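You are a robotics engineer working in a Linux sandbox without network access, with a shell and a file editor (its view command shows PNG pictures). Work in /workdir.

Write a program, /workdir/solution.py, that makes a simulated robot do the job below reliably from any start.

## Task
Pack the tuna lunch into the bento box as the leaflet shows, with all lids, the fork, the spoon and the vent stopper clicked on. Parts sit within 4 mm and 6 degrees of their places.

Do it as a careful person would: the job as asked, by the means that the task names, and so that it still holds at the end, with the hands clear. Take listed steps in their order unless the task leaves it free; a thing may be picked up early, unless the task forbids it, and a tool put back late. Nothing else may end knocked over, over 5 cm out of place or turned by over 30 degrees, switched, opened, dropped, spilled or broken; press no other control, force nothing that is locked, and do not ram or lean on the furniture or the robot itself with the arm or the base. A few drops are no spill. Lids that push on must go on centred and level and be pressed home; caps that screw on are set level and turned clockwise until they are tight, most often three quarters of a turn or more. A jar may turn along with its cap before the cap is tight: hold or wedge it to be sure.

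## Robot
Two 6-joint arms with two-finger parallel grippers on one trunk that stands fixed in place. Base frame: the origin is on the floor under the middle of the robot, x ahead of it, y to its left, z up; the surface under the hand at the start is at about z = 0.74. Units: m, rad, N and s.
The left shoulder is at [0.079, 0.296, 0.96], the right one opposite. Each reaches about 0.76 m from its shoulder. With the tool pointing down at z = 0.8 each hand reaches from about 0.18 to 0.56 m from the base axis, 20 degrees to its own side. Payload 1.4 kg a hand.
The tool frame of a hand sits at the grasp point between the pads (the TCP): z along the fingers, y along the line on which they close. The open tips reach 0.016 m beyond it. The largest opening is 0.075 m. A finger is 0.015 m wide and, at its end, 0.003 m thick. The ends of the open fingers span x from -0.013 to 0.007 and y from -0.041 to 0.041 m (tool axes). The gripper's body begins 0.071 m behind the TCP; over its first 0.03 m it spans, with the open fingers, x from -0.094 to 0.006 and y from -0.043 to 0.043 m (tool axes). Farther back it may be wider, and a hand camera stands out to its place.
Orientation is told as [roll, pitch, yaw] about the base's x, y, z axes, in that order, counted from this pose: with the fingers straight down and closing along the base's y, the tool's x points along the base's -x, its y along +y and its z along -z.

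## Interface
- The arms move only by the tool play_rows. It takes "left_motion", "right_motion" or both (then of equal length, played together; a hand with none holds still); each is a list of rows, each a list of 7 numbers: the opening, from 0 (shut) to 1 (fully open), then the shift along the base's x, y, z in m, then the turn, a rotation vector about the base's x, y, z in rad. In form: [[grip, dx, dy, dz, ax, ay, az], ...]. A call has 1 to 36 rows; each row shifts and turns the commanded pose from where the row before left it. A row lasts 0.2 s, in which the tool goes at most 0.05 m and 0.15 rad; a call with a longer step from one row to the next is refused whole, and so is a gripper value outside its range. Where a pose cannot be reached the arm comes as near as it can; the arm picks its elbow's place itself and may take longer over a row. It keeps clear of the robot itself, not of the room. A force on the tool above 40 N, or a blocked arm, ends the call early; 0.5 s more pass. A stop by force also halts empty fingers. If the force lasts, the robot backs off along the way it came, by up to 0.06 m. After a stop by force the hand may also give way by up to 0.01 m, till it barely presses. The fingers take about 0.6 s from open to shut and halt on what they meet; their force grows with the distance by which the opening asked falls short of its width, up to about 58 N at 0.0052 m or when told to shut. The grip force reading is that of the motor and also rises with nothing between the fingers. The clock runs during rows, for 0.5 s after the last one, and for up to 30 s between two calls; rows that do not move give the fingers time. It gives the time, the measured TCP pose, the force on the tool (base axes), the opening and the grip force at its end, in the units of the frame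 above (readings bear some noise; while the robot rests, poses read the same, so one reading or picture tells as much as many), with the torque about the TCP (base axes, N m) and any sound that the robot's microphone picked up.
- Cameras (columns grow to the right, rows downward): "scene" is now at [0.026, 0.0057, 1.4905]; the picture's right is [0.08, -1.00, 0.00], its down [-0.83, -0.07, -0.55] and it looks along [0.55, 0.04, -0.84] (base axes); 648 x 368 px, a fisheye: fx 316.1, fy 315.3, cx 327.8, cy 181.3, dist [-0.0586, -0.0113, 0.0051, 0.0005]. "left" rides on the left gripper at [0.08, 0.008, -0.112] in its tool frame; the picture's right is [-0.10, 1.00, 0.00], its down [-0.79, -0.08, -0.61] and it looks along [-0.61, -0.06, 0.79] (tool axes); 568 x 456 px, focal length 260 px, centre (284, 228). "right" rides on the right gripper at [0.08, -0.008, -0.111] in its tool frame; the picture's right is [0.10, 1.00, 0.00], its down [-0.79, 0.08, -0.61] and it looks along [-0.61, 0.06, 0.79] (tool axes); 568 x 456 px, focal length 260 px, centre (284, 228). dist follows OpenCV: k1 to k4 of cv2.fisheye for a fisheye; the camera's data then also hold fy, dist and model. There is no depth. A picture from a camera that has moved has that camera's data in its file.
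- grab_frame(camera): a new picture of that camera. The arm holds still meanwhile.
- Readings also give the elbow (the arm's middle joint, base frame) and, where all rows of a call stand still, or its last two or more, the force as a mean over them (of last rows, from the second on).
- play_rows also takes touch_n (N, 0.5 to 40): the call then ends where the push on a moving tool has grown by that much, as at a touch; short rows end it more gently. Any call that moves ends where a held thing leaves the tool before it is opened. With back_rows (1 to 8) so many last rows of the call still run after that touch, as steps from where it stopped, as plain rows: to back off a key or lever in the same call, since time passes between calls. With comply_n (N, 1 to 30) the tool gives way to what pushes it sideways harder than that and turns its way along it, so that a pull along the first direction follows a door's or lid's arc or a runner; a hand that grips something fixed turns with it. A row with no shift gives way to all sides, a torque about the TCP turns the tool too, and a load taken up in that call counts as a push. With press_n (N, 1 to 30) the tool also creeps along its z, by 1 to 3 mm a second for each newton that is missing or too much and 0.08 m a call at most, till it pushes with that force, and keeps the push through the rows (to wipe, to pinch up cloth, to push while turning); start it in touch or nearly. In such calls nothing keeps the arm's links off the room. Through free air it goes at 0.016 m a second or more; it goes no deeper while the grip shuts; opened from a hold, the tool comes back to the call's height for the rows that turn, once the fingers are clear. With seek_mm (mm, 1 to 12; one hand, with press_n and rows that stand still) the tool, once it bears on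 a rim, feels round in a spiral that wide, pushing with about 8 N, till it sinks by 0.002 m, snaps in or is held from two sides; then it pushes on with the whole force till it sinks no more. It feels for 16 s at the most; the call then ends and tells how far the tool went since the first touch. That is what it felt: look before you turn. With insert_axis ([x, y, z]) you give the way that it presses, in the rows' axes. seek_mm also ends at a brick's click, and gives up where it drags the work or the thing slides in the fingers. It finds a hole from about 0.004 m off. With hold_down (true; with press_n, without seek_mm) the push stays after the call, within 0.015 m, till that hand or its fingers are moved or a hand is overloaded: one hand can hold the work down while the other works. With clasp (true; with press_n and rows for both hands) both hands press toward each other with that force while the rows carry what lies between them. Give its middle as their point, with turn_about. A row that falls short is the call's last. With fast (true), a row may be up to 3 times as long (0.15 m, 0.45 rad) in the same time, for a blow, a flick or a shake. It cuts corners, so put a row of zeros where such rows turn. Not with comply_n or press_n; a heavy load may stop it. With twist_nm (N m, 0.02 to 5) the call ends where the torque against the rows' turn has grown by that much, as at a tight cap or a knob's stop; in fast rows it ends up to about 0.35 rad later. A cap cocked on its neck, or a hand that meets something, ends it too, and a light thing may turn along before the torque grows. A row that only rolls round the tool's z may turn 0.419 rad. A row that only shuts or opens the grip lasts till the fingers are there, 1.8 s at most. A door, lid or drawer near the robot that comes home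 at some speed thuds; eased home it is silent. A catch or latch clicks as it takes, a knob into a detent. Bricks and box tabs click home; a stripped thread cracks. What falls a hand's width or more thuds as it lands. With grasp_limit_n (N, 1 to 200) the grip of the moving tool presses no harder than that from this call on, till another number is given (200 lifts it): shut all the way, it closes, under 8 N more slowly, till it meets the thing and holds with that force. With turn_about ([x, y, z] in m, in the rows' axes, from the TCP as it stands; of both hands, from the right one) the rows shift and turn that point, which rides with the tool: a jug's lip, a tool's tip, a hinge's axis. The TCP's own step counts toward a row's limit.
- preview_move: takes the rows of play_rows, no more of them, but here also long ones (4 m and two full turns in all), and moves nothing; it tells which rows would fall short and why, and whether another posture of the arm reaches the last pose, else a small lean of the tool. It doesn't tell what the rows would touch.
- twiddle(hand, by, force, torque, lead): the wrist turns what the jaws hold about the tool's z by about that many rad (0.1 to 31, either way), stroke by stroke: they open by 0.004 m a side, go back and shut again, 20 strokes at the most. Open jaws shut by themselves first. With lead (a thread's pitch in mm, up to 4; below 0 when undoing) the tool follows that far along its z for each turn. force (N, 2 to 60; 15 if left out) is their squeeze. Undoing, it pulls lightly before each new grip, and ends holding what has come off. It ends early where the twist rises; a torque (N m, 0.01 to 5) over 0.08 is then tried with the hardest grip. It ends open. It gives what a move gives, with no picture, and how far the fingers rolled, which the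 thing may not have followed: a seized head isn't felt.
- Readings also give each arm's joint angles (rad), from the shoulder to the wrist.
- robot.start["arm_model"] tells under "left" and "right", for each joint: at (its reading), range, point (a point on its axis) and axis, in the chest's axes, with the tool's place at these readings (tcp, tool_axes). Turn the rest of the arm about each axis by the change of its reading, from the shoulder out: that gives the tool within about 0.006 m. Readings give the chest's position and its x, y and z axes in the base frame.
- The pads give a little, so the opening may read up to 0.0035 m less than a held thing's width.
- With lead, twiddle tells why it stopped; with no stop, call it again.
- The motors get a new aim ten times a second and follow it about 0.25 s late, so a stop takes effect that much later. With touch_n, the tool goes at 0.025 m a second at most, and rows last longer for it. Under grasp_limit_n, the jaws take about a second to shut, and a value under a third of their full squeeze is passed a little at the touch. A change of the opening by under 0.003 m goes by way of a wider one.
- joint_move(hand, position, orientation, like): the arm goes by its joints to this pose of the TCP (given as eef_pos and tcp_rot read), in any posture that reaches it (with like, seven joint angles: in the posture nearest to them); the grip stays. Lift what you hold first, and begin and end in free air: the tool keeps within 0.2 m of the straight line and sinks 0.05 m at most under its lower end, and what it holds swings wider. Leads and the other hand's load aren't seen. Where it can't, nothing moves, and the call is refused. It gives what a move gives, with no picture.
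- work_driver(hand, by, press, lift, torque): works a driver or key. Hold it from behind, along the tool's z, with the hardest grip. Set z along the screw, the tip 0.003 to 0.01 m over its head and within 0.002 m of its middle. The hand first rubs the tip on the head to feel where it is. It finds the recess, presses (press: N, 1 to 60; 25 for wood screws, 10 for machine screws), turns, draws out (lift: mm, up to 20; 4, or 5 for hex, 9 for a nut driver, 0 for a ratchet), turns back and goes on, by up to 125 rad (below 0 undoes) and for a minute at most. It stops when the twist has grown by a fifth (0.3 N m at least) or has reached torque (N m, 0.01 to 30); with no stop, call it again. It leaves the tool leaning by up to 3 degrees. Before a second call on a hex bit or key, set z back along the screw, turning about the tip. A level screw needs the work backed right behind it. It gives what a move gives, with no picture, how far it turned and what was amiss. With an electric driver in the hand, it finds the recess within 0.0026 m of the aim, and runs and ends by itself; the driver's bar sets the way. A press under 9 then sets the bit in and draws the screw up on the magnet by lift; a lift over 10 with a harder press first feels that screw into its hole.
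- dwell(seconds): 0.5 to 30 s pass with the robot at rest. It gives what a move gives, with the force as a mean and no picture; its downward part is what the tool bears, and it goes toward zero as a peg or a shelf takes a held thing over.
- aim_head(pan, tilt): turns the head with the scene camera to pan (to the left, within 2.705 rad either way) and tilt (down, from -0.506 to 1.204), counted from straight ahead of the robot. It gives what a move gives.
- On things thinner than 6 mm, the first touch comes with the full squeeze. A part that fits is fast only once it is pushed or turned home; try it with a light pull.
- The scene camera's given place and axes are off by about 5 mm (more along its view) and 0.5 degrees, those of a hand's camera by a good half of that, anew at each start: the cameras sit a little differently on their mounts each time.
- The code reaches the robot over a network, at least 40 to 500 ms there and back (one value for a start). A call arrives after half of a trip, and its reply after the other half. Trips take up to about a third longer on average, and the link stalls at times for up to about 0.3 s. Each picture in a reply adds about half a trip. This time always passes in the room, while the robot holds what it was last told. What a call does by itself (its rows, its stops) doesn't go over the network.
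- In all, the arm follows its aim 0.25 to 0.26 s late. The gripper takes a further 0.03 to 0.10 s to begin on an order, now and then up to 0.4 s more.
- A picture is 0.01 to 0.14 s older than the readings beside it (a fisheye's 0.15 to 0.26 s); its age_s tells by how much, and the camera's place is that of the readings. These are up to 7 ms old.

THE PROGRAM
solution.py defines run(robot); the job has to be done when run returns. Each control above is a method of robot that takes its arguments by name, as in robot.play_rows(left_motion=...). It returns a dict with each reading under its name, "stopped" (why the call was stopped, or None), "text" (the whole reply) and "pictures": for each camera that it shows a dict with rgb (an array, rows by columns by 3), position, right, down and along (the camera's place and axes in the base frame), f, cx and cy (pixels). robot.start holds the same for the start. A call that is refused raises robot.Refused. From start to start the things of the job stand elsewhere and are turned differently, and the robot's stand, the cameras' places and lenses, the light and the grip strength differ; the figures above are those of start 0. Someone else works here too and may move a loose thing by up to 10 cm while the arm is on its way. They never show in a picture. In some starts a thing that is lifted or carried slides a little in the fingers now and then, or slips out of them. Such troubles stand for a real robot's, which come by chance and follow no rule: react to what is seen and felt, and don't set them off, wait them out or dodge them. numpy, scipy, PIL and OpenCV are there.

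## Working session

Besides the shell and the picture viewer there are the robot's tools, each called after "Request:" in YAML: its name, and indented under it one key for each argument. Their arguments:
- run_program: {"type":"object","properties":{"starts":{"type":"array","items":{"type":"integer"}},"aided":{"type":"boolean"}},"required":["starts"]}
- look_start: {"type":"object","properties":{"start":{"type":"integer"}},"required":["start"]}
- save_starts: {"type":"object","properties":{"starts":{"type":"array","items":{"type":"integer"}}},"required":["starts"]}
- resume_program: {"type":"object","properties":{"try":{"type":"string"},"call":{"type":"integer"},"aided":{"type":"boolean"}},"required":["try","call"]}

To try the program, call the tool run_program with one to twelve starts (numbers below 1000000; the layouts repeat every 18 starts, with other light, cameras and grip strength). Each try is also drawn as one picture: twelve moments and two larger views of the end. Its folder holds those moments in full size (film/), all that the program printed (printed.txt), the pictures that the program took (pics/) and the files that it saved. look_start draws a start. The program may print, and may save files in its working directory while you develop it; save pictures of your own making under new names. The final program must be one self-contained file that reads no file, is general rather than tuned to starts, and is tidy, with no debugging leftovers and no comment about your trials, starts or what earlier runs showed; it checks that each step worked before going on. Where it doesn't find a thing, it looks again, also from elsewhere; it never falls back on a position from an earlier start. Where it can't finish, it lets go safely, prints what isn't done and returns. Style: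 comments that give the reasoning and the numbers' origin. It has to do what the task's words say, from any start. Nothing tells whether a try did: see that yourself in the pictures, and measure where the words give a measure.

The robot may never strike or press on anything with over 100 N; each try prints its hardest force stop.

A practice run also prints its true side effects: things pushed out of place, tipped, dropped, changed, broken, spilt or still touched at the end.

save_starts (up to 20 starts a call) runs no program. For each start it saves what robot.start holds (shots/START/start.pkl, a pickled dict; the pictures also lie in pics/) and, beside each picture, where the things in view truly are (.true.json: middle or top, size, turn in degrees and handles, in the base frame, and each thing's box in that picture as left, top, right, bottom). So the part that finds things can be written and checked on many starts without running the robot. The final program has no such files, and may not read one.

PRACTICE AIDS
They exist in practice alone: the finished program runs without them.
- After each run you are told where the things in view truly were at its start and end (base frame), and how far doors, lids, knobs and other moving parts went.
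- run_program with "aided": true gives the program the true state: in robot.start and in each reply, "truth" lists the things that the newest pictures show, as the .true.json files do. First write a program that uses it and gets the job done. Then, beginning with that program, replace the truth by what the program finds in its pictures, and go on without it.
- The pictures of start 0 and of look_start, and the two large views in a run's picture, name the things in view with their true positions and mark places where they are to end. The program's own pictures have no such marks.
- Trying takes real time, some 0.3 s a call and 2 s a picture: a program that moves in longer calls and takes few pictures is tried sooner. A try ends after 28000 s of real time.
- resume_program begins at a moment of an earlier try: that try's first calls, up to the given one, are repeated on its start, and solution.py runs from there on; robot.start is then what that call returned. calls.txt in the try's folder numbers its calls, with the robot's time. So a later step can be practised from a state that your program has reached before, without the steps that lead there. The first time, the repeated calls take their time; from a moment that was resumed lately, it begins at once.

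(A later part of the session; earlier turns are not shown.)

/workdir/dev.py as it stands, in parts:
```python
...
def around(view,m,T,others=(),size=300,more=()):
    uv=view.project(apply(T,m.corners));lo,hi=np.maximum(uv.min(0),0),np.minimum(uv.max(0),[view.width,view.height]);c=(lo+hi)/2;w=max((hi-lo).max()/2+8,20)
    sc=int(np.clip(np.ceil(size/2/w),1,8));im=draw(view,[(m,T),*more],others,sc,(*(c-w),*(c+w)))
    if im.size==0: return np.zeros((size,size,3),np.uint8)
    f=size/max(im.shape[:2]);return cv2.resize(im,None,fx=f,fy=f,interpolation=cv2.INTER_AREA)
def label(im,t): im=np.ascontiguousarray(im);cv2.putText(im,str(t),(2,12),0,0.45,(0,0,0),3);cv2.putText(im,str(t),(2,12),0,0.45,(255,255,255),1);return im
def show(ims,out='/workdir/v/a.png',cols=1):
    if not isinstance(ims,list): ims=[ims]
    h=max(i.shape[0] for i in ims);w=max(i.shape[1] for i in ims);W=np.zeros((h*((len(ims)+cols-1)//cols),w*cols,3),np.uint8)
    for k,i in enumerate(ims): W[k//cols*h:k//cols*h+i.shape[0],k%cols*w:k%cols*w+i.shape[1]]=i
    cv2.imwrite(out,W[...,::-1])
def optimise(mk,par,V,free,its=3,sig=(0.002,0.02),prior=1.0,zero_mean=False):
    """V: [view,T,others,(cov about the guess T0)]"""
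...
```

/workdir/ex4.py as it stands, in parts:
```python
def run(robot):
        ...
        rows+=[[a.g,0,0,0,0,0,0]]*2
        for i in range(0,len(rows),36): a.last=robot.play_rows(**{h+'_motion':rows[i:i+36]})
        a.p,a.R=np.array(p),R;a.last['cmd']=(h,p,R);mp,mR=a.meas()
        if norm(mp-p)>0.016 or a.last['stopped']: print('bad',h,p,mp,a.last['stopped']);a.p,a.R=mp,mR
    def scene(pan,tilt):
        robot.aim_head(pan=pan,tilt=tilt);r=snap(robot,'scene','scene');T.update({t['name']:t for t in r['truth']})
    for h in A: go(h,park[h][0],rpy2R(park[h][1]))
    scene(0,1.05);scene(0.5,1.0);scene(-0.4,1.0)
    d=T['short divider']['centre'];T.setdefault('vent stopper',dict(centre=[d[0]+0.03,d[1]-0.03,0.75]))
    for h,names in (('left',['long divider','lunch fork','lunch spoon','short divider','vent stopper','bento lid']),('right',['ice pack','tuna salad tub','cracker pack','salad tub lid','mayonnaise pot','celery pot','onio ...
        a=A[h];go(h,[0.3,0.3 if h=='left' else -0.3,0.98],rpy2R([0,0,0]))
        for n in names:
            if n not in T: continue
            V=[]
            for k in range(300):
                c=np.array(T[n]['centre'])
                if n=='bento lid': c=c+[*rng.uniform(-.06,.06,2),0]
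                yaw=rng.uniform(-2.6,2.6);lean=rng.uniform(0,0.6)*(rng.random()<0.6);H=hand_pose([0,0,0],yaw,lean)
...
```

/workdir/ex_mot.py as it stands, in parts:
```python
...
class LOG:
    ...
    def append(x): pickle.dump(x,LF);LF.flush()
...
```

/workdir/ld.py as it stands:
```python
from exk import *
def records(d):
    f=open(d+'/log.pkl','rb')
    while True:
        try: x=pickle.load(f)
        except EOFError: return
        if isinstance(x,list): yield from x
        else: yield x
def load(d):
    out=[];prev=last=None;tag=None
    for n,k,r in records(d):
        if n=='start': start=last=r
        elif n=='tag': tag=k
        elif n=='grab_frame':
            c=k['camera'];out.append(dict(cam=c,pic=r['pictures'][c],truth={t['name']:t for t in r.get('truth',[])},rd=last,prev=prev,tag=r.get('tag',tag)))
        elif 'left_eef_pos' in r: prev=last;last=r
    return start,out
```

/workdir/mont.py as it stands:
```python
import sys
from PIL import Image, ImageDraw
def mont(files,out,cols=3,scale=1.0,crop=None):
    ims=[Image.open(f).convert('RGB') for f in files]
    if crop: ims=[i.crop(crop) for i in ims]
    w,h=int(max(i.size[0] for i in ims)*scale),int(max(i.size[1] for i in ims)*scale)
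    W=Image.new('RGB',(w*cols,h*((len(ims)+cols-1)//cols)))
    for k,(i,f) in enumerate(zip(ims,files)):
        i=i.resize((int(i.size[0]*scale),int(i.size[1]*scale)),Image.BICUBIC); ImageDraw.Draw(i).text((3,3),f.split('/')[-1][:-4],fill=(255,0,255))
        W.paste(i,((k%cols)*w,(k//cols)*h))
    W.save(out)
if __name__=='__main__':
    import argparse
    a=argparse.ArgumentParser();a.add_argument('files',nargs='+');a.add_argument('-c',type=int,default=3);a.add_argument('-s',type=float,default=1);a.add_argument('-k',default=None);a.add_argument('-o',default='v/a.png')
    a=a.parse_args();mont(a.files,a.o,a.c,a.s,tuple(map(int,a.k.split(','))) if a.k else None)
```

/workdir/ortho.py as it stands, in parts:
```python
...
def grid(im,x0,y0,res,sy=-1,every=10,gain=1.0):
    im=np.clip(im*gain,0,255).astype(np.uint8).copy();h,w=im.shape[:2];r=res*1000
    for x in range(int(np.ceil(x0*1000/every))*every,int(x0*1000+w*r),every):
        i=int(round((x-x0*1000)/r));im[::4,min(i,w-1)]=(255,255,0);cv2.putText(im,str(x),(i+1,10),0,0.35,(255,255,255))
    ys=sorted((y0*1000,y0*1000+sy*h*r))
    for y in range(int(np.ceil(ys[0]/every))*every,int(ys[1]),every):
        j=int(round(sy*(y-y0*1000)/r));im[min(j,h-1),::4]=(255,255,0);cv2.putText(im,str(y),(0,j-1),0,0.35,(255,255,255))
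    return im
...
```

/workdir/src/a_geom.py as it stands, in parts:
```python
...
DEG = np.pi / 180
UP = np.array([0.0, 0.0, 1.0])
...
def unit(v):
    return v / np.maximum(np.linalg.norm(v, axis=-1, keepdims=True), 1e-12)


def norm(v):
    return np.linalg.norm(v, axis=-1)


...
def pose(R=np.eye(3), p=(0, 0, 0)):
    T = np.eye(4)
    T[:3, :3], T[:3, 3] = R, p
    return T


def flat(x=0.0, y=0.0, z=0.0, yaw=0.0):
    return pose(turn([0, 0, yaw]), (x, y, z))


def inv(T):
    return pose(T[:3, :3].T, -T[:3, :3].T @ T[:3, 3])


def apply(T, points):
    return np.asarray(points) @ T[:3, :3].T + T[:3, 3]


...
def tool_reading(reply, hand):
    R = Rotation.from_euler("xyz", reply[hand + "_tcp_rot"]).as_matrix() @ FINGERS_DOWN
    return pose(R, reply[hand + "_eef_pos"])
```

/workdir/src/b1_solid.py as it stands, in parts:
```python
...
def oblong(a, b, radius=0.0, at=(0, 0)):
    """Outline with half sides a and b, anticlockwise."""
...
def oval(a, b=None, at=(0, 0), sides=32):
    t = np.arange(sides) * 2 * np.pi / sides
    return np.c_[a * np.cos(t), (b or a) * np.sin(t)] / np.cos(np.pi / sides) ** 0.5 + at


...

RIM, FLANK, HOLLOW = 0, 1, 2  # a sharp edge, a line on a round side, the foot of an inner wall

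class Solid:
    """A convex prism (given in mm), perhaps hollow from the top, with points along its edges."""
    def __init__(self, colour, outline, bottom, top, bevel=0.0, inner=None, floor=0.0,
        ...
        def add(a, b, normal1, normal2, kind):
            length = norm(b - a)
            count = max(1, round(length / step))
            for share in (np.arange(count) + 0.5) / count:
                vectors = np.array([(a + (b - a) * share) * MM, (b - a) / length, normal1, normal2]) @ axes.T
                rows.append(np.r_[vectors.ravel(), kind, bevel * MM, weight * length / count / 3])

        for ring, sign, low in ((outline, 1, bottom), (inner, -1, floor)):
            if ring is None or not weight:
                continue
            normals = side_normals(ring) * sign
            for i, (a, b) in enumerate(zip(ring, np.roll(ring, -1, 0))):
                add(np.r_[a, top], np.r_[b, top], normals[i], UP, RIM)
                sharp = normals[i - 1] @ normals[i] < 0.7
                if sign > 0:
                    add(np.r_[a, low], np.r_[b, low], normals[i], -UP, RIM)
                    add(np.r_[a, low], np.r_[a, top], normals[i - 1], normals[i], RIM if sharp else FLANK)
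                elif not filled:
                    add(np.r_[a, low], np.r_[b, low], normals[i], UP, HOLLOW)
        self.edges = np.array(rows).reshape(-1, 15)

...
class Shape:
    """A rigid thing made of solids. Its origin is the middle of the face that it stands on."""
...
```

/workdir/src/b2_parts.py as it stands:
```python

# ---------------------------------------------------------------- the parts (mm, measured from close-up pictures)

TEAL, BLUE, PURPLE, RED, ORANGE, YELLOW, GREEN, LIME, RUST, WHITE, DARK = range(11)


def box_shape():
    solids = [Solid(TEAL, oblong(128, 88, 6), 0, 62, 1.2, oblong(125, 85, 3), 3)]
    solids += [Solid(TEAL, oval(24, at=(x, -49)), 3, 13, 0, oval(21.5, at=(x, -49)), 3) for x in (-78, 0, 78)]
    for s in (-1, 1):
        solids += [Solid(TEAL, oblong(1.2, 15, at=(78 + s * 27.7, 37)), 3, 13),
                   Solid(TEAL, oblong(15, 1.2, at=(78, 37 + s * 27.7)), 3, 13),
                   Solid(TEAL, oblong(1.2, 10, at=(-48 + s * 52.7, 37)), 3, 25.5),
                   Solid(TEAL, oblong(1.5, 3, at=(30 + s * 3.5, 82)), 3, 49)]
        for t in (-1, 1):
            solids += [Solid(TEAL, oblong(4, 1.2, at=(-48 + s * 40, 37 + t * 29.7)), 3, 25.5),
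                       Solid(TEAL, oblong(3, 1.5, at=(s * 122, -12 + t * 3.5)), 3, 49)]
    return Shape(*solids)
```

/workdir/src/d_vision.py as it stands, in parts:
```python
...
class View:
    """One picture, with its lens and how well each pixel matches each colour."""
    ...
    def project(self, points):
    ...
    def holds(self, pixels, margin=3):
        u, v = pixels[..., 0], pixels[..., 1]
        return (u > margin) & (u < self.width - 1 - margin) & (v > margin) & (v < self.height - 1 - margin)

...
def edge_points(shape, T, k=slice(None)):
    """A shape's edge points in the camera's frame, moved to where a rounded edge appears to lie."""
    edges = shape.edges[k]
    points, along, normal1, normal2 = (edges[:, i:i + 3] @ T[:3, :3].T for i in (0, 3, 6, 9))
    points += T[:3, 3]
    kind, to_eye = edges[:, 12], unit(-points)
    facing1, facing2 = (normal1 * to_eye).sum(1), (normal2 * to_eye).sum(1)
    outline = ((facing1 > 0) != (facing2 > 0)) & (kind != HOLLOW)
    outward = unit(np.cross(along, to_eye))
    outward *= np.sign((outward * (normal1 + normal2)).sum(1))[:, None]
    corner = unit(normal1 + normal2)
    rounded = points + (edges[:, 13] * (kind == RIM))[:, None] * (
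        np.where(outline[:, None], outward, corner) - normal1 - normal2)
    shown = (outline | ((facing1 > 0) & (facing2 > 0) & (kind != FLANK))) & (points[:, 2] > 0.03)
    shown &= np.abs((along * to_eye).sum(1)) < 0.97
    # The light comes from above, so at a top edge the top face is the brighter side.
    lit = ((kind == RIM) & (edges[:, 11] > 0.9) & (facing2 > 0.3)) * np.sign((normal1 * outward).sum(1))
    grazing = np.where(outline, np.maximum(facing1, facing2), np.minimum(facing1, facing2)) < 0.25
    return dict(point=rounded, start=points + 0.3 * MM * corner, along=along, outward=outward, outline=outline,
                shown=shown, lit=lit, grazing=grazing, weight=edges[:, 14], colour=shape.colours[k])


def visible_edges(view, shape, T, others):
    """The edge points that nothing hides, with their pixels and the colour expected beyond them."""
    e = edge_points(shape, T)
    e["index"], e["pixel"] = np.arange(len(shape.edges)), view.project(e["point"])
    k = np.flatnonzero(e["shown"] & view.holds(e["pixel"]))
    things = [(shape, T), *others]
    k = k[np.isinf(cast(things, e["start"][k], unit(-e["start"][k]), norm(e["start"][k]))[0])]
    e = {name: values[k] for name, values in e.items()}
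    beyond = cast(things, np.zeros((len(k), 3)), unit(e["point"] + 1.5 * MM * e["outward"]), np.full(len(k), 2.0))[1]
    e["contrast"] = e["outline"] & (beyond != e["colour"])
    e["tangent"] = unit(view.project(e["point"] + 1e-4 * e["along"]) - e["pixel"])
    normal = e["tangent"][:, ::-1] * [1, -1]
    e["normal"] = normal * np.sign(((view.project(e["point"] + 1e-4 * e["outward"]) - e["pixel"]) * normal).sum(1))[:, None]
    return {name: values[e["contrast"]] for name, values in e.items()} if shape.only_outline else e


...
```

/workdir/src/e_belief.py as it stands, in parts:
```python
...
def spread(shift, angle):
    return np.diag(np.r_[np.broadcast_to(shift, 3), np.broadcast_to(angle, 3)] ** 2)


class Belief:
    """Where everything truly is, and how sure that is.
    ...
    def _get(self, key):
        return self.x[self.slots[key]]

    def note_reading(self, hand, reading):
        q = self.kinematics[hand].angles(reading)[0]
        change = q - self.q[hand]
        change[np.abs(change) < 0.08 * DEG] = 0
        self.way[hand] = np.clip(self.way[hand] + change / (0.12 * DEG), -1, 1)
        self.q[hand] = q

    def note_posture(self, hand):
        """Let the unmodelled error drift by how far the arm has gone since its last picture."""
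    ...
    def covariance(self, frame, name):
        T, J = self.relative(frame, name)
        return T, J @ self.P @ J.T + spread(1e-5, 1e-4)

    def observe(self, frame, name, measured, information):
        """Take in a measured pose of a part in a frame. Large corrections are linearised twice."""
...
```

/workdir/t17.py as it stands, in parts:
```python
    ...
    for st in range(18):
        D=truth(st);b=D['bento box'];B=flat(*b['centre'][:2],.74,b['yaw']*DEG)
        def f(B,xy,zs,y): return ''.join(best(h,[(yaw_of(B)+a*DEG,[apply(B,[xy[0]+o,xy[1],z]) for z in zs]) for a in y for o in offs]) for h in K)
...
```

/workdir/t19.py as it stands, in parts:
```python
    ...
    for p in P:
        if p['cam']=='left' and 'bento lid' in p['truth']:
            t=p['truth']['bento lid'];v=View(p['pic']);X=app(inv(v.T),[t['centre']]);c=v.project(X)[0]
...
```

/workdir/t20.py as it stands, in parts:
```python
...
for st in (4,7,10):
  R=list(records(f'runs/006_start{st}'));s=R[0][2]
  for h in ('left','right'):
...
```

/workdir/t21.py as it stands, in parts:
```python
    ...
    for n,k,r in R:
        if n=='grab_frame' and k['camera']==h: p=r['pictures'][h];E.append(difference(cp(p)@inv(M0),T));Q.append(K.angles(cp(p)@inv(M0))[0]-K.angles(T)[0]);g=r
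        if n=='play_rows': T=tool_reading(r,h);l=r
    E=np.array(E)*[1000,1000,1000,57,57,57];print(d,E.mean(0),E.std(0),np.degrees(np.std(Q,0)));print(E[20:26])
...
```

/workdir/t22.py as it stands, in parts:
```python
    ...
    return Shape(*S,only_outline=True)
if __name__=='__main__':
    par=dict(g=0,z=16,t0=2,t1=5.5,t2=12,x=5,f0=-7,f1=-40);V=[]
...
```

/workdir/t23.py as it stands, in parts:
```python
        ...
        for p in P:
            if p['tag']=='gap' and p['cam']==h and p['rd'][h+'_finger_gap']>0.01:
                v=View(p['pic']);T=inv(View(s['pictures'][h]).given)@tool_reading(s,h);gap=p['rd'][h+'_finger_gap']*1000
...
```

```bash
cd /workdir; export OMP_NUM_THREADS=1 OPENBLAS_NUM_THREADS=1
cat >> src/b2_parts.py <<'E'

def anticlockwise(outline):
    outline = np.array(outline, float)
    return outline if cv2.contourArea(np.float32(outline), True) > 0 else outline[::-1]


@functools.lru_cache(maxsize=16)
def finger_shape(gap):
    """The two fingers in the tool frame at an opening in mm, as the hand's camera sees them."""
    along_x, along_y = np.array([[0, 0, 1.0], [1, 0, 0], [0, 1, 0]]), np.array([[1.0, 0, 0], [0, 0, -1], [0, 1, 0]])
    solids = []
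    for s in (-1, 1):
        for (z0, thick0), (z1, thick1) in itertools.pairwise(((16, 3.1), (0, 5.6), (-20, 10.9), (-45, 22), (-70, 22))):
            face = np.array([(0, z0), (thick0, z0), (thick1, z1), (0, z1)]) * [s, 1] + [s * gap / 2, 0]
            solids.append(Solid(DARK, anticlockwise(face), 4.3 if z0 >= 0 else -45, 5.3, axes=along_x,
                                weight=z0 >= 0, step=1.2))
        solids.append(Solid(DARK, anticlockwise([(4.8, 16), (-6, 16), (-32, -20), (4.8, -20)]),
                            *sorted((-s * gap / 2, -s * (gap / 2 + 1))), axes=along_y, step=1.5))
    return Shape(*solids, only_outline=True)

E
sed -i '1i import functools\nimport itertools\n' src/a_geom.py
cat > geo.py <<'E'
from dev import *
def pot(c): return lambda p:Shape(Solid(c,oval(p['r']),0,p['h'],p['b'],oval(p['ri']),p['f'],filled=True))
def plid(c): return lambda p:Shape(Solid(c,oval(p['r']),0,p['h'],p['b']))
def blk(c): return lambda p:Shape(Solid(c,oblong(p['a'],p['w'],p['r']),0,p['h'],p['b']))
G={'bento box':(lambda p:box_shape(),{}),
'ice pack':(blk(BLUE),dict(a=50,w=27,r=2,h=16,b=1.5)),'cracker pack':(blk(ORANGE),dict(a=25,w=25,r=0,h=44,b=1)),'salad tub lid':(blk(RED),dict(a=52.5,w=29.5,r=4,h=10,b=1)),
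'tuna salad tub':(lambda p:Shape(Solid(WHITE,oblong(p['a'],p['w'],p['r']),0,p['h'],p['b'],oblong(p['a']-p['t'],p['w']-p['t'],p['r']-p['t']),26,filled=True)),dict(a=50,w=27,r=5,h=32,b=0.5,t=2)),
'long divider':(lambda p:Shape(Solid(WHITE,oblong(p['a'],p['t']),0,p['h'],p['b']),*[Solid(WHITE,oblong(p['rt'],p['rd']/2,at=(p['rx']+s*p['rg'],1.5+p['rd']/2)),p['r0'],p['r1']) for s in (-1,1)]),dict(a=123.5,t=1.5,h=52,b=0.3,rt=1.5,rd=6,rx=30,rg=3.5,r0=0,r1=46)),
'short divider':(lambda p:Shape(Solid(WHITE,oblong(p['a'],p['t']),0,p['h'],p['b'])),dict(a=47,t=1.5,h=52,b=0.3)),
'bento lid':(lambda p:Shape(Solid(WHITE,oblong(p['a'],p['w'],p['r']),p['z0'],p['h'],p['b']),Solid(TEAL,oblong(p['ha'],p['hw'],p['hr'],at=(p['hx'],0)),p['h0'],p['h1'],p['hb'])),dict(a=131,w=91,r=6,z0=0,h=11,b=1,ha=45,hw=6,hr=2,hx=0,h0=18,h1=35,hb=2)),
'vent stopper':(lambda p:Shape(Solid(RUST,oval(p['r']),p['z'],p['h'],p['b'],step=1.5),Solid(RUST,oval(p['s'],sides=16),0,p['z'],step=1.5)),dict(r=8,z=7,h=17,b=1,s=4)),
}
for n,c in (('mayonnaise',YELLOW),('celery',GREEN),('onion',PURPLE)):
    G[n+' pot']=(pot(c),dict(r=20,h=40,b=0.5,ri=18.3,f=34));G[n+' pot lid']=(plid(c),dict(r=23,h=10,b=1))
try: PAR=pickle.load(open('par.pkl','rb'))
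except FileNotFoundError: PAR={}
for n in G: PAR[n]={**G[n][1],**PAR.get(n,{})}
def tpose(t):
    T=flat(*t['centre'][:2],t['centre'][2]-t['size'][2]/2,t['yaw']*DEG)
    return T@flat(0,-.003) if t['name']=='long divider' else T
def replay(d,SH,tags=None):
    R=list(records(d));s=R[0][2];B=Belief(s);out=[];last=s;known={}
    for h in HANDS:
        v=View(s['pictures'][h]);B.shape[h]=fs=finger_shape(round(s[h+'_finger_gap']*1000,1));T,C=B.covariance((h,'camera'),h);F=Fit(v,fs,T,C);B.observe((h,'camera'),h,F.T,F.information*0.1)
    for n,k,r in R:
        if n=='tag': tag=k
        if n=='play_rows':
            last=r
            for h in HANDS: B.note_reading(h,tool_reading(r,h))
        if n=='grab_frame':
            for t in r['truth']:
                nm=t['name']
                if nm in SH and (nm not in known or norm(np.subtract(known[nm],t['centre']))>0.002):
                    known[nm]=t['centre'];tl=t['tilt']*DEG*0.7+0.001;B.put(nm,SH[nm],tpose(t),spread([.0004,.0004,.0003+tl*0.01],[tl,tl,0.005]))
                    if t['tilt']>45: del B.parent[nm]
            h=k['camera']
            if h=='scene': continue
            v=View(r['pictures'][h]);B.note_reading(h,v.given@inv(B.mount[h]));B.note_posture(h);cam=(h,'camera');fits={}
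            order=sorted(B.parent,key=lambda n:-SH[n].radius)
            for nm in order:
                Ci=inv(B.pose(cam));X=apply(Ci@B.pose(nm),SH[nm].corners)
                if (v.holds(v.project(X))&(X[:,2]>0.03)).mean()<0.3 or norm(X.mean(0))>0.33: continue
                oth=[(SH[o],Ci@B.pose(o)) for o in B.parent if o!=nm]+[(finger_shape(round(last[h+'_finger_gap']*1000)),Ci@B.pose(h))]
                T,C=B.covariance(cam,nm);F=Fit(v,SH[nm],T,C+spread(.0005,.002),oth)
                if F.score>0.2 and F.length>0.03:
                    B.observe(cam,nm,F.T,np.linalg.inv(np.linalg.inv(F.information*0.15+np.eye(6)*1e-3)+spread(.0003,.002)));fits[nm]=F
            Ci=inv(B.pose(cam));W={o:Ci@B.pose(o) for o in B.parent}
            out.append(dict(pic=r['pictures'][h],cam=B.pose(cam),W=W,tool=Ci@B.pose(h),gap=last[h+'_finger_gap'],fits={n:(F.T,F.score,F.outline_score,F.surprise) for n,F in fits.items()},tag=tag,h=h,truth={t['name']:t for t in r['truth']}))
    return B,out
if __name__=='__main__':
    SH={n:G[n][0](PAR[n]) for n in G};ALL=[]
    for st in (4,7,10):
        t0=time.time();B,out=replay(f'runs/006_start{st}',SH);ALL+=out
        print(st,'%.0fs'%(time.time()-t0),*[(np.degrees(B._get((h,'joints'))),B._get((h,'foot'))[:3]*1000) for h in HANDS])
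    pickle.dump(ALL,open('all6.pkl','wb'))
    for n in G:
        S=np.array([o['fits'][n][1:] for o in ALL if n in o['fits']]);print(n.ljust(20),len(S),*np.percentile(S,[10,50,90],axis=0).T)
E
python geo.py
```

```text
4 13s (array([-0.22,  0.04,  0.4 ,  1.7 ,  2.49, -1.43]), array([ 9.79, -3.35, -3.89])) (array([ 0.01, -0.07,  0.52,  1.34, -0.32, -1.75]), array([ 7.58,  2.43, -2.16]))
7 14s (array([-0.26, -0.17,  0.12, -2.18,  1.46,  1.86]), array([-9.51, -1.6 , -1.42])) (array([-0.23, -0.19,  0.86, -2.76,  1.77, -4.11]), array([-6.9 ,  1.65,  1.1 ]))
10 11s (array([-0.08,  0.33,  0.05,  2.38,  0.44, -1.19]), array([10.79,  0.74, -2.06])) (array([-0.12,  0.06,  1.03,  0.58,  0.89, -0.31]), array([8.57, 0.06, 0.66]))
bento box            8 [0.4  0.44 0.47] [0.54 0.64 0.72] [1.35 1.86 2.1 ]
ice pack             20 [0.58 0.68 0.73] [0.59 0.71 0.77] [0.54 1.03 1.93]
cracker pack         38 [0.56 0.65 0.71] [0.61 0.71 0.76] [0.52 0.8  1.47]
salad tub lid        46 [0.59 0.68 0.77] [0.64 0.74 0.8 ] [0.37 0.89 1.44]
tuna salad tub       41 [0.38 0.44 0.6 ] [0.35 0.49 0.81] [0.38 0.99 1.77]
long divider         95 [0.51 0.63 0.72] [0.64 0.71 0.78] [0.55 0.91 1.64]
short divider        71 [0.47 0.57 0.65] [0.47 0.57 0.66] [0.39 0.77 1.35]
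bento lid            82 [0.51 0.68 0.74] [0.52 0.7  0.78] [0.65 1.11 1.83]Traceback (most recent call last):
  File "/workdir/geo.py", line 57, in <module>
    S=np.array([o['fits'][n][1:] for o in ALL if n in o['fits']]);print(n.ljust(20),len(S),*np.percentile(S,[10,50,90],axis=0).T)
                                                                                            ~~~~~~~~~~~~~^^^^^^^^^^^^^^^^^^^^^
    return _quantile_unchecked(
        a, q, axis, out, overwrite_input, method, keepdims, weights)
    return _ureduce(a,
                    func=_quantile_ureduce_func,
    ...<5 lines>...
                    overwrite_input=overwrite_input,
                    method=method)
    r = func(a, **kwargs)
    result = _quantile(arr,
                       quantiles=q,
    ...<2 lines>...
                       out=out,
                       weights=wgt)
    slices_having_nans = np.isnan(arr[-1, ...])
                                  ~~~^^^^^^^^^
IndexError: index -1 is out of bounds for axis 0 with size 0
```

```bash
cd /workdir; export OMP_NUM_THREADS=1 OPENBLAS_NUM_THREADS=1
cat > t24.py <<'E'
from geo import *
ALL=pickle.load(open('all6.pkl','rb'));SH={n:G[n][0](PAR[n]) for n in G};ims=[]
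for n in sys.argv[1].split(','):
    O=[o for o in ALL if n in o['fits']];O.sort(key=lambda o:norm(o['W'][n][:3,3]));O=O[:30]
    V=[[View(o['pic']),o['W'][n],[(SH[k],T) for k,T in o['W'].items() if k!=n]+[(finger_shape(75),o['tool'])],spread(.0008,.008)] for o in O]
    print(n,end=' ');PAR[n]=optimise(G[n][0],PAR[n],V,[k for k in PAR[n] if k not in('f',) and not(k=='r' and n=='cracker pack')],its=5,prior=0.7)
    M=G[n][0](PAR[n])
    for e in V[:2]: ims.append(around(e[0],M,Fit(e[0],M,e[1],e[3],e[2]).T,e[2],300))
pickle.dump(PAR,open('par.pkl','wb'));show(ims,cols=6)
E
python t24.py 'ice pack,cracker pack,salad tub lid,tuna salad tub,mayonnaise pot,celery pot,onion pot,mayonnaise pot lid,celery pot lid,onion pot lid,long divider,short divider,bento lid'
```

```text
ice pack n 20 score 0.701 rms 0.353 {'a': 50.11, 'w': 26.96, 'r': 3.65, 'h': 15.36, 'b': 1.85}
cracker pack n 30 score 0.655 rms 0.326 {'a': 24.94, 'w': 24.98, 'h': 43.67, 'b': 1.01}
salad tub lid n 30 score 0.713 rms 0.257 {'a': 52.33, 'w': 29.3, 'r': 5.62, 'h': 9.33, 'b': -0.55}
tuna salad tub n 30 score 0.516 rms 0.358 {'a': 50.15, 'w': 27.07, 'r': 5.03, 'h': 30.38, 'b': -0.43, 't': 1.54}
mayonnaise pot n 29 score 0.351 rms 0.432 {'r': 19.88, 'h': 39.29, 'b': 2.09, 'ri': 18.05}
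celery pot n 30 score 0.434 rms 0.400 {'r': 19.64, 'h': 40.36, 'b': 2.08, 'ri': 18.09}
onion pot n 30 score 0.415 rms 0.383 {'r': 19.71, 'h': 40.64, 'b': 2.58, 'ri': 18.13}
mayonnaise pot lid n 30 score 0.649 rms 0.372 {'r': 22.72, 'h': 9.68, 'b': -0.27}
celery pot lid n 30 score 0.647 rms 0.308 {'r': 22.79, 'h': 10.02, 'b': 0.31}
onion pot lid n 30 score 0.604 rms 0.375 {'r': 22.73, 'h': 9.57, 'b': 0.03}
long divider n 30 score 0.660 rms 0.227 {'a': 123.69, 't': 1.54, 'h': 51.47, 'b': 0.32, 'rt': 1.37, 'rd': 5.74, 'rx': 30.4, 'rg': 3.41, 'r0': -0.46, 'r1': 45.26}
short divider n 30 score 0.637 rms 0.292 {'a': 46.39, 't': 1.32, 'h': 51.16, 'b': -0.62}
bento lid n 30 score 0.734 rms 0.237 {'a': 130.64, 'w': 90.67, 'r': 5.94, 'z0': 0.18, 'h': 10.48, 'b': -1.1, 'ha': 44.61, 'hw': 6.65, 'hr': 3.58, 'hx': 0.17, 'h0': 16.74, 'h1': 34.56, 'hb': 2.93}
```

View /workdir/v/a.png

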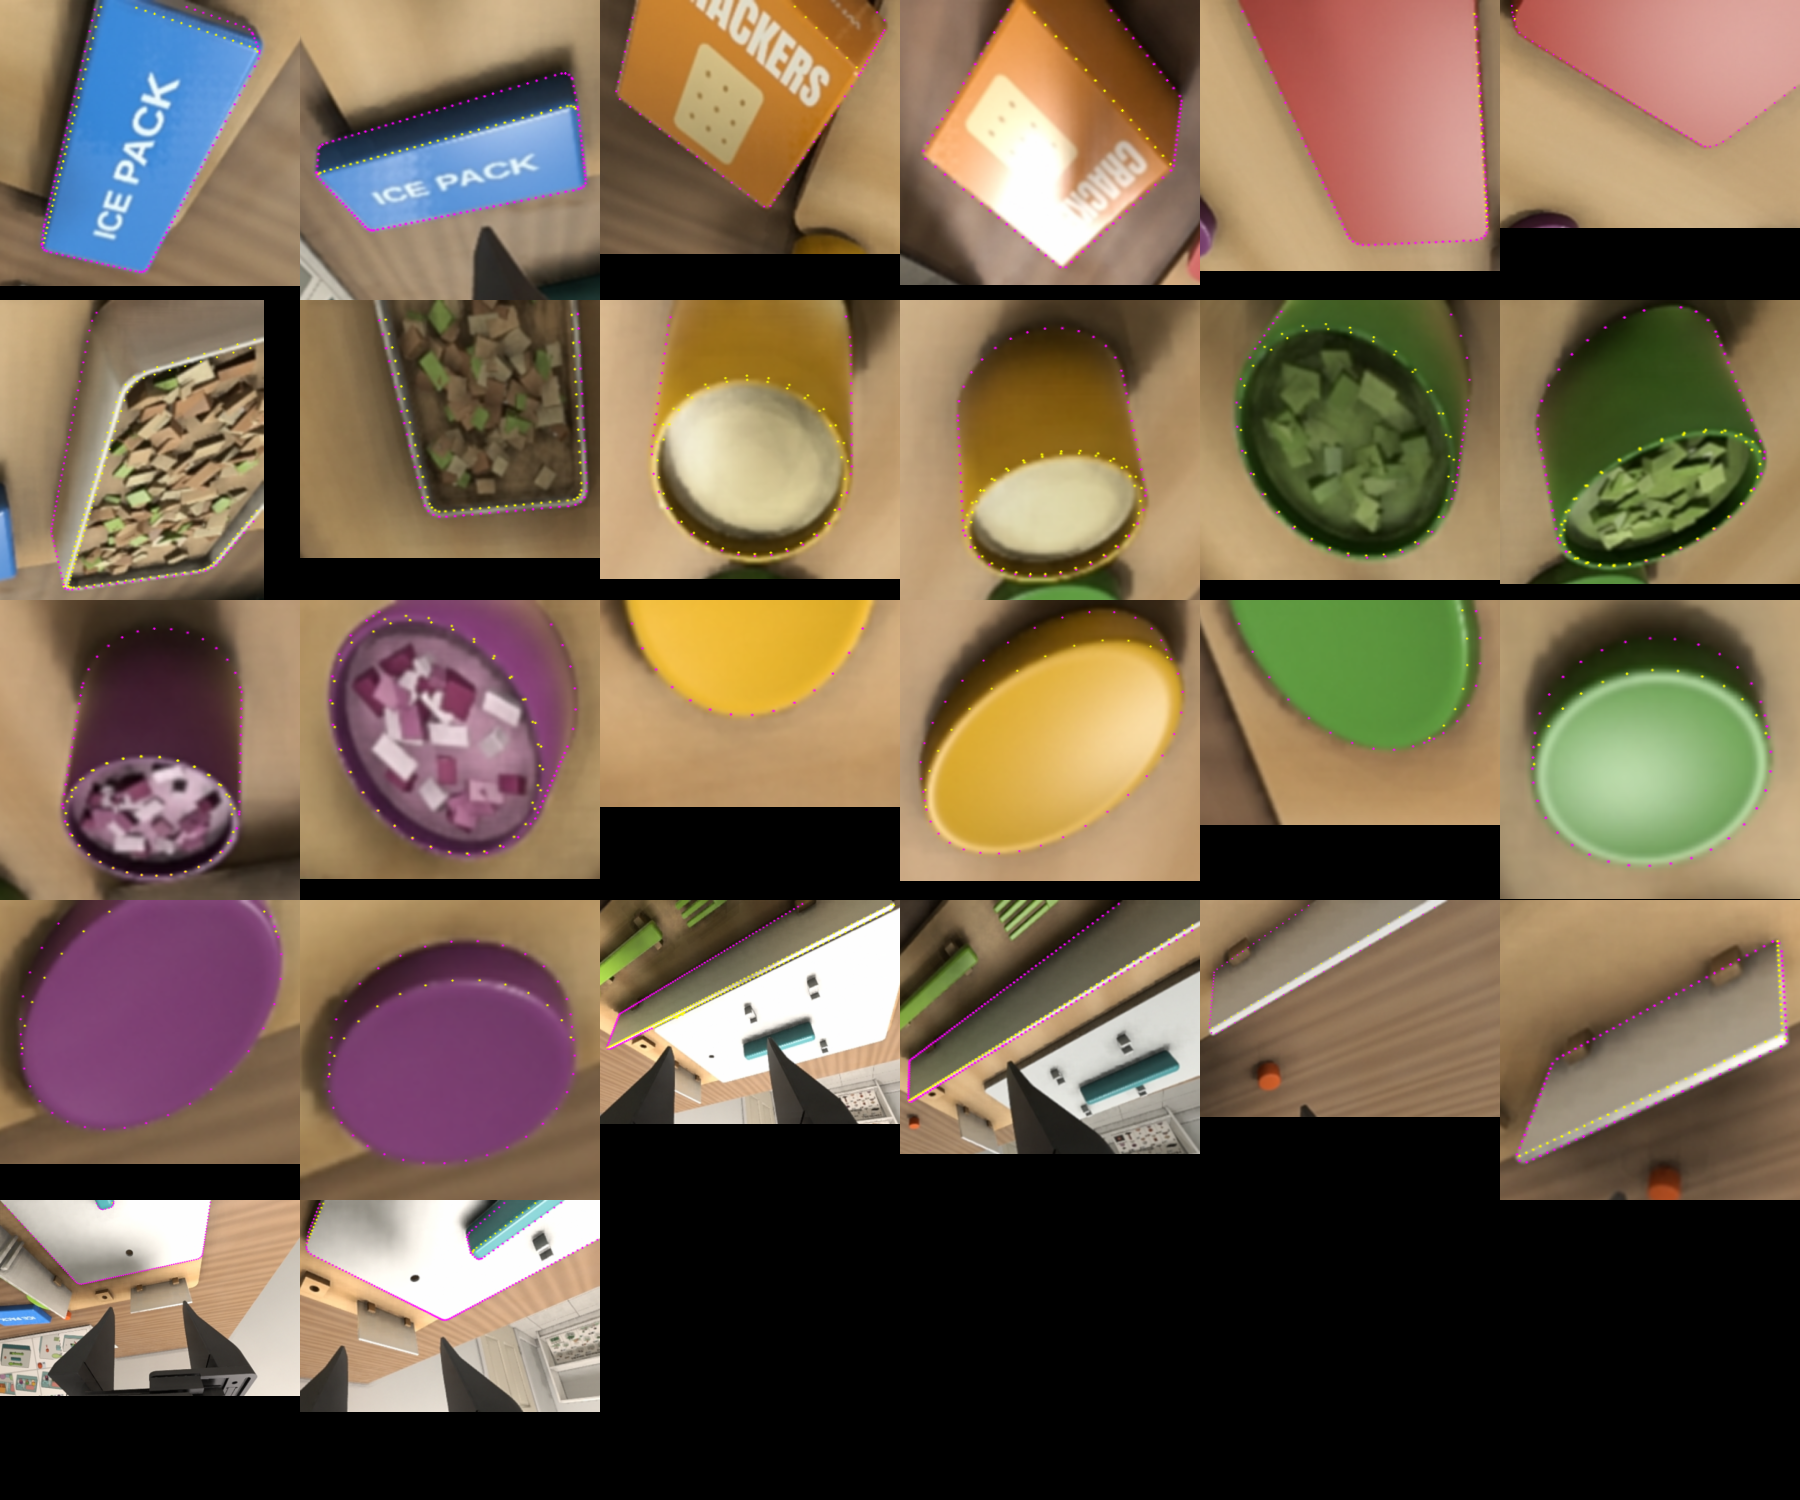

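```bash
cd /workdir; export OMP_NUM_THREADS=1 OPENBLAS_NUM_THREADS=1
cat > orth.py <<'E'
from geo import *
from ortho import grid
def ortho(V,o,u,v,nu,nv,res,nrm=None,minc=0.3,pw=4):
    I,J=np.meshgrid(np.arange(nu),np.arange(nv));X=(np.array(o)+I[...,None]*res*np.array(u)+J[...,None]*res*np.array(v));acc=np.zeros((nv,nu,3));W=np.zeros((nv,nu))
    for vw,T,*rest in V:
        Xc=apply(T,X);uv=vw.project(Xc);im=cv2.remap(vw.rgb.astype(np.float32),uv[...,0].astype('f'),uv[...,1].astype('f'),cv2.INTER_CUBIC)
        w=(vw.holds(uv)&(uv[...,1]<185)&(Xc[...,2]>0.02))/norm(Xc)**pw
        if nrm is not None: w=w*np.clip((unit(-Xc)@(T[:3,:3]@nrm)-minc)/(1-minc),0,1)**2
        acc+=im*w[...,None];W+=w
    return np.clip(acc/np.maximum(W,1e-9)[...,None],0,255)
def views(ALL,n):
    V=[]
    for o in ALL:
        if n in o['fits']: v=View(o['pic']);v.rgb=o['pic']['rgb'];V.append((v,o['W'][n]))
    return V
E
cat > t25.py <<'E'
from orth import *
ALL=pickle.load(open('all6.pkl','rb'));res=0.0002
V=views(ALL,'bento lid');a=grid(ortho(V,(-.135,.07,.011),(1,0,0),(0,-1,0),1350,700,res,UP,0.8),-.135,.07,res)
V=views(ALL,'long divider');b=grid(ortho(V,(-.15,-.02,.015),(1,0,0),(0,-1,0),1550,270,res,UP,0.85),-.15,-.02,res)
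V=[v for v in V if inv(v[1])[1,3]<-0.08];c=grid(ortho(V,(-.15,-.052,.025),(1,0,0),(0,0,-1),1550,150,res,np.array([0,-1,0]),0.3),-.15,.025,res,gain=1.3)
show(np.vstack([np.pad(a,((0,0),(0,200),(0,0))),b,c]))
E
python t25.py
```

```text
(no output)
```

View /workdir/v/a.png

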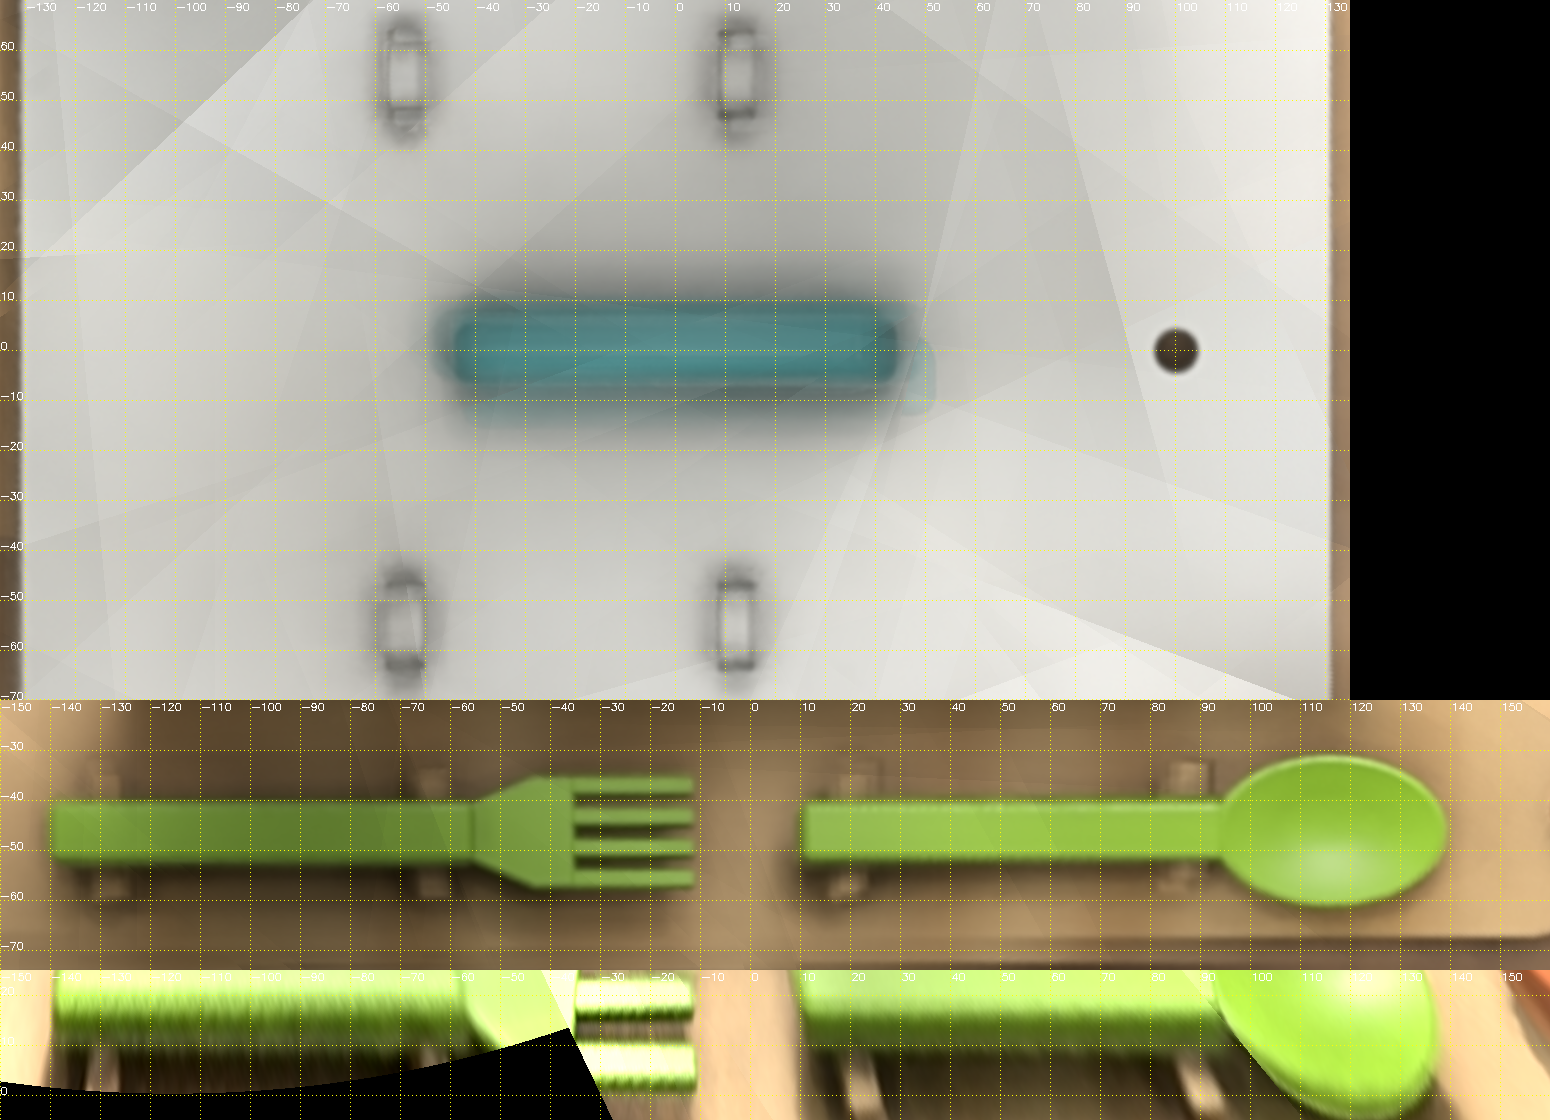

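```bash
cd /workdir; export OMP_NUM_THREADS=1 OPENBLAS_NUM_THREADS=1
python - <<'E'
s=open('src/b1_solid.py').read()
s=s.replace('''RIM, FLANK, HOLLOW = 0, 1, 2  # a sharp edge, a line on a round side, the foot of an inner wall''','''# Kinds of edge: a sharp one, a line on a round side, the foot of an inner wall, a rim with food behind it.
RIM, FLANK, HOLLOW, BRIM = range(4)''')
s=s.replace("add(np.r_[a, top], np.r_[b, top], normals[i], UP, RIM)","add(np.r_[a, top], np.r_[b, top], normals[i], UP, BRIM if filled and sign < 0 else RIM)")
open('src/b1_solid.py','w').write(s)
s=open('src/d_vision.py').read()
s=s.replace("np.minimum(facing1, facing2)) < 0.25\n","np.minimum(facing1, facing2)) < 0.25\n    grazing |= kind == BRIM\n")
s=s.replace('''e["contrast"] = e["outline"] & (beyond != e["colour"])''','''e["contrast"] = e["outline"] & (beyond != e["colour"])''')
open('src/d_vision.py','w').write(s)
s=open('geo.py').read()
s=s.replace("for n,c in (('mayo","""def handle(p): return Solid(LIME,oblong(p['l'],p['w'],at=(p['l']-p['e'],0)),0,p['h'],p['b'])
G['lunch fork']=(lambda p:Shape(handle(p),Solid(LIME,[(20,-p['nw']),(p['nx'],-p['tw']),(p['tx'],-p['tw']),(p['tx'],p['tw']),(p['nx'],p['tw']),(20,p['nw'])],p['z0'],p['z1']),*[Solid(LIME,oblong((p['te']-p['tx'])/2,p['tt'],at=((p['te']+p['tx'])/2,y*(p['tw']-p['tt']))),p['z0'],p['z1']) for y in (-1,-1/3,1/3,1)]),dict(l=42.5,e=64.5,w=6,h=8,b=1,nw=6,nx=32,tw=11,tx=40,te=64,tt=1.5,z0=3,z1=6))
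G['lunch spoon']=(lambda p:Shape(handle(p),Solid(LIME,oval(p['a'],p['bb'],at=(p['x'],0)),p['z0'],p['z1'])),dict(l=42.5,e=64.5,w=6,h=8,b=1,a=22.5,bb=15,x=42,z0=4,z1=6))
G['bento lid']=(lambda p:Shape(Solid(WHITE,oblong(p['a'],p['w'],p['r']),0,p['h']),Solid(TEAL,oblong(p['ha'],p['hw'],p['hr']),p['h0'],p['h1'],p['hb']),Solid(DARK,oval(p['vr'],at=(p['vx'],0),sides=16),p['h']-0.2,p['h']+0.1,weight=2),
   *[Solid(WHITE,oblong(p['ca'],p['ct'],at=(x,s*p['cy']+t*p['cg'])),p['h'],p['ch'],step=2) for x in (p['x1'],p['x2']) for s in (-1,1) for t in (-1,1)],*[Solid(WHITE,oblong(p['ca'],p['cg']-p['ct'],at=(x,s*p['cy'])),p['h'],p['cb'],step=2) for x in (p['x1'],p['x2']) for s in (-1,1)]),
   dict(a=130.8,w=90.8,r=6,h=11,ha=45,hw=7,hr=3.5,h0=17,h1=35,hb=3,vr=4.6,vx=100,ca=3.5,ct=1.2,cy=55,cg=7.7,ch=21,cb=14,x1=-54,x2=12))
for n,c in (('mayo""").replace("F.length>0.03","F.length>0.02")
s=s.replace("for n in G: PAR[n]={**G[n][1],**PAR.get(n,{})}","for n in G: PAR[n]={k:PAR.get(n,{}).get(k,v) for k,v in G[n][1].items()}")
open('geo.py','w').write(s)
import pickle
P=pickle.load(open('par.pkl','rb'))
for n in list(P):
    if n.endswith('pot') or n=='bento lid': del P[n]
pickle.dump(P,open('par.pkl','wb'))
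E
python geo.py 2>&1 | cut -c1-90 | tail -16; python t24.py 'mayonnaise pot,celery pot,onion pot,lunch fork,lunch spoon,vent stopper,bento lid'
cat > t25.py <<'E'
from orth import *
ALL=pickle.load(open('all6.pkl','rb'));ims=[]
V=views(ALL,'bento lid');C=[]
for v,T in V:
    for x in (-.054,.012):
        for y in (-.055,.055):
            c=inv(T)[:3,3]-[x,y,.015];u=v.project(apply(T,[x,y,.015]))
            if v.holds(u,25) and u[1]<180: C.append((abs(unit(c)[0])/norm(c)**1.3-abs(unit(c)[1])*8,v,T,x,y,c))
C.sort(key=lambda c:-c[0])
for _,v,T,x,y,c in C[:6]: ims.append(label(grid(ortho([(v,T)],(x+.0035*np.sign(c[0]),y-.015,.03),(0,1,0),(0,0,-1),300,300,.0001),-.015,.03,.0001,every=5),np.round(c*1000)))
V=views(ALL,'vent stopper');V.sort(key=lambda e:-np.hypot(*unit(inv(e[1])[:3,3])[:2]))
for v,T in V[:6]:
    c=unit(inv(T)[:3,3]*[1,1,0]);u=np.cross(UP,c);ims.append(grid(ortho([(v,T)],-u*.015+UP*.026,u,(0,0,-1),300,300,.0001),-.015,.026,.0001,every=5))
show(ims,'v/b.png',cols=6)
E
python t25.py; python mont.py v/a.png v/b.png -c 1 -k 0,0,1800,900 -o v/c.png
```

```text
                    func=_quantile_ureduce_func,
    ...<5 lines>...
                    overwrite_input=overwrite_input,
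                    method=method)
    r = func(a, **kwargs)
    result = _quantile(arr,
                       quantiles=q,
    ...<2 lines>...
                       out=out,
                       weights=wgt)
    slices_having_nans = np.isnan(arr[-1, ...])
                                  ~~~^^^^^^^^^
IndexError: index -1 is out of bounds for axis 0 with size 0
mayonnaise pot n 30 score 0.464 rms 0.451 {'r': 19.89, 'h': 39.44, 'b': 2.32, 'ri': 18.72}
celery pot n 30 score 0.554 rms 0.396 {'r': 19.6, 'h': 39.84, 'b': 1.68, 'ri': 18.83}
onion pot n 30 score 0.532 rms 0.397 {'r': 19.68, 'h': 39.87, 'b': 2.03, 'ri': 18.9}
lunch fork n 30 score 0.576 rms 0.375 {'l': 42.07, 'e': 65.11, 'w': 5.87, 'h': 6.74, 'b': 0.32, 'nw': 5.81, 'nx': 32.0, 'tw': 10.91, 'tx': 40.16, 'te': 64.24, 'tt': 1.55, 'z0': 4.93, 'z1': 4.85}
lunch spoon n 30 score 0.665 rms 0.339 {'l': 41.8, 'e': 64.29, 'w': 5.51, 'h': 7.16, 'b': 0.09, 'a': 23.36, 'bb': 14.97, 'x': 41.4, 'z0': 6.64, 'z1': 6.53}
vent stopper n 0 score nan rms nan {'r': 8.0, 'z': 7.0, 'h': 17.0, 'b': 1.0, 's': 4.0}
bento lid n 30 score 0.653 rms 0.272 {'a': 130.81, 'w': 90.87, 'r': 6.07, 'h': 11.09, 'ha': 44.7, 'hw': 6.77, 'hr': 3.92, 'h0': 11.2, 'h1': 34.86, 'hb': 3.45, 'vr': 4.22, 'vx': 99.96, 'ca': 3.82, 'ct': 1.08, 'cy': 55.06, 'cg': 7.8, 'ch': 22.57, 'cb': 15.82, 'x1': -54.05, 'x2': 12.01}
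numpy/_core/fromnumeric.py:3860: RuntimeWarning: Mean of empty slice.
  return _methods._mean(a, axis=axis, dtype=dtype,
numpy/_core/_methods.py:144: RuntimeWarning: invalid value encountered in scalar divide
  ret = ret.dtype.type(ret / rcount)
```

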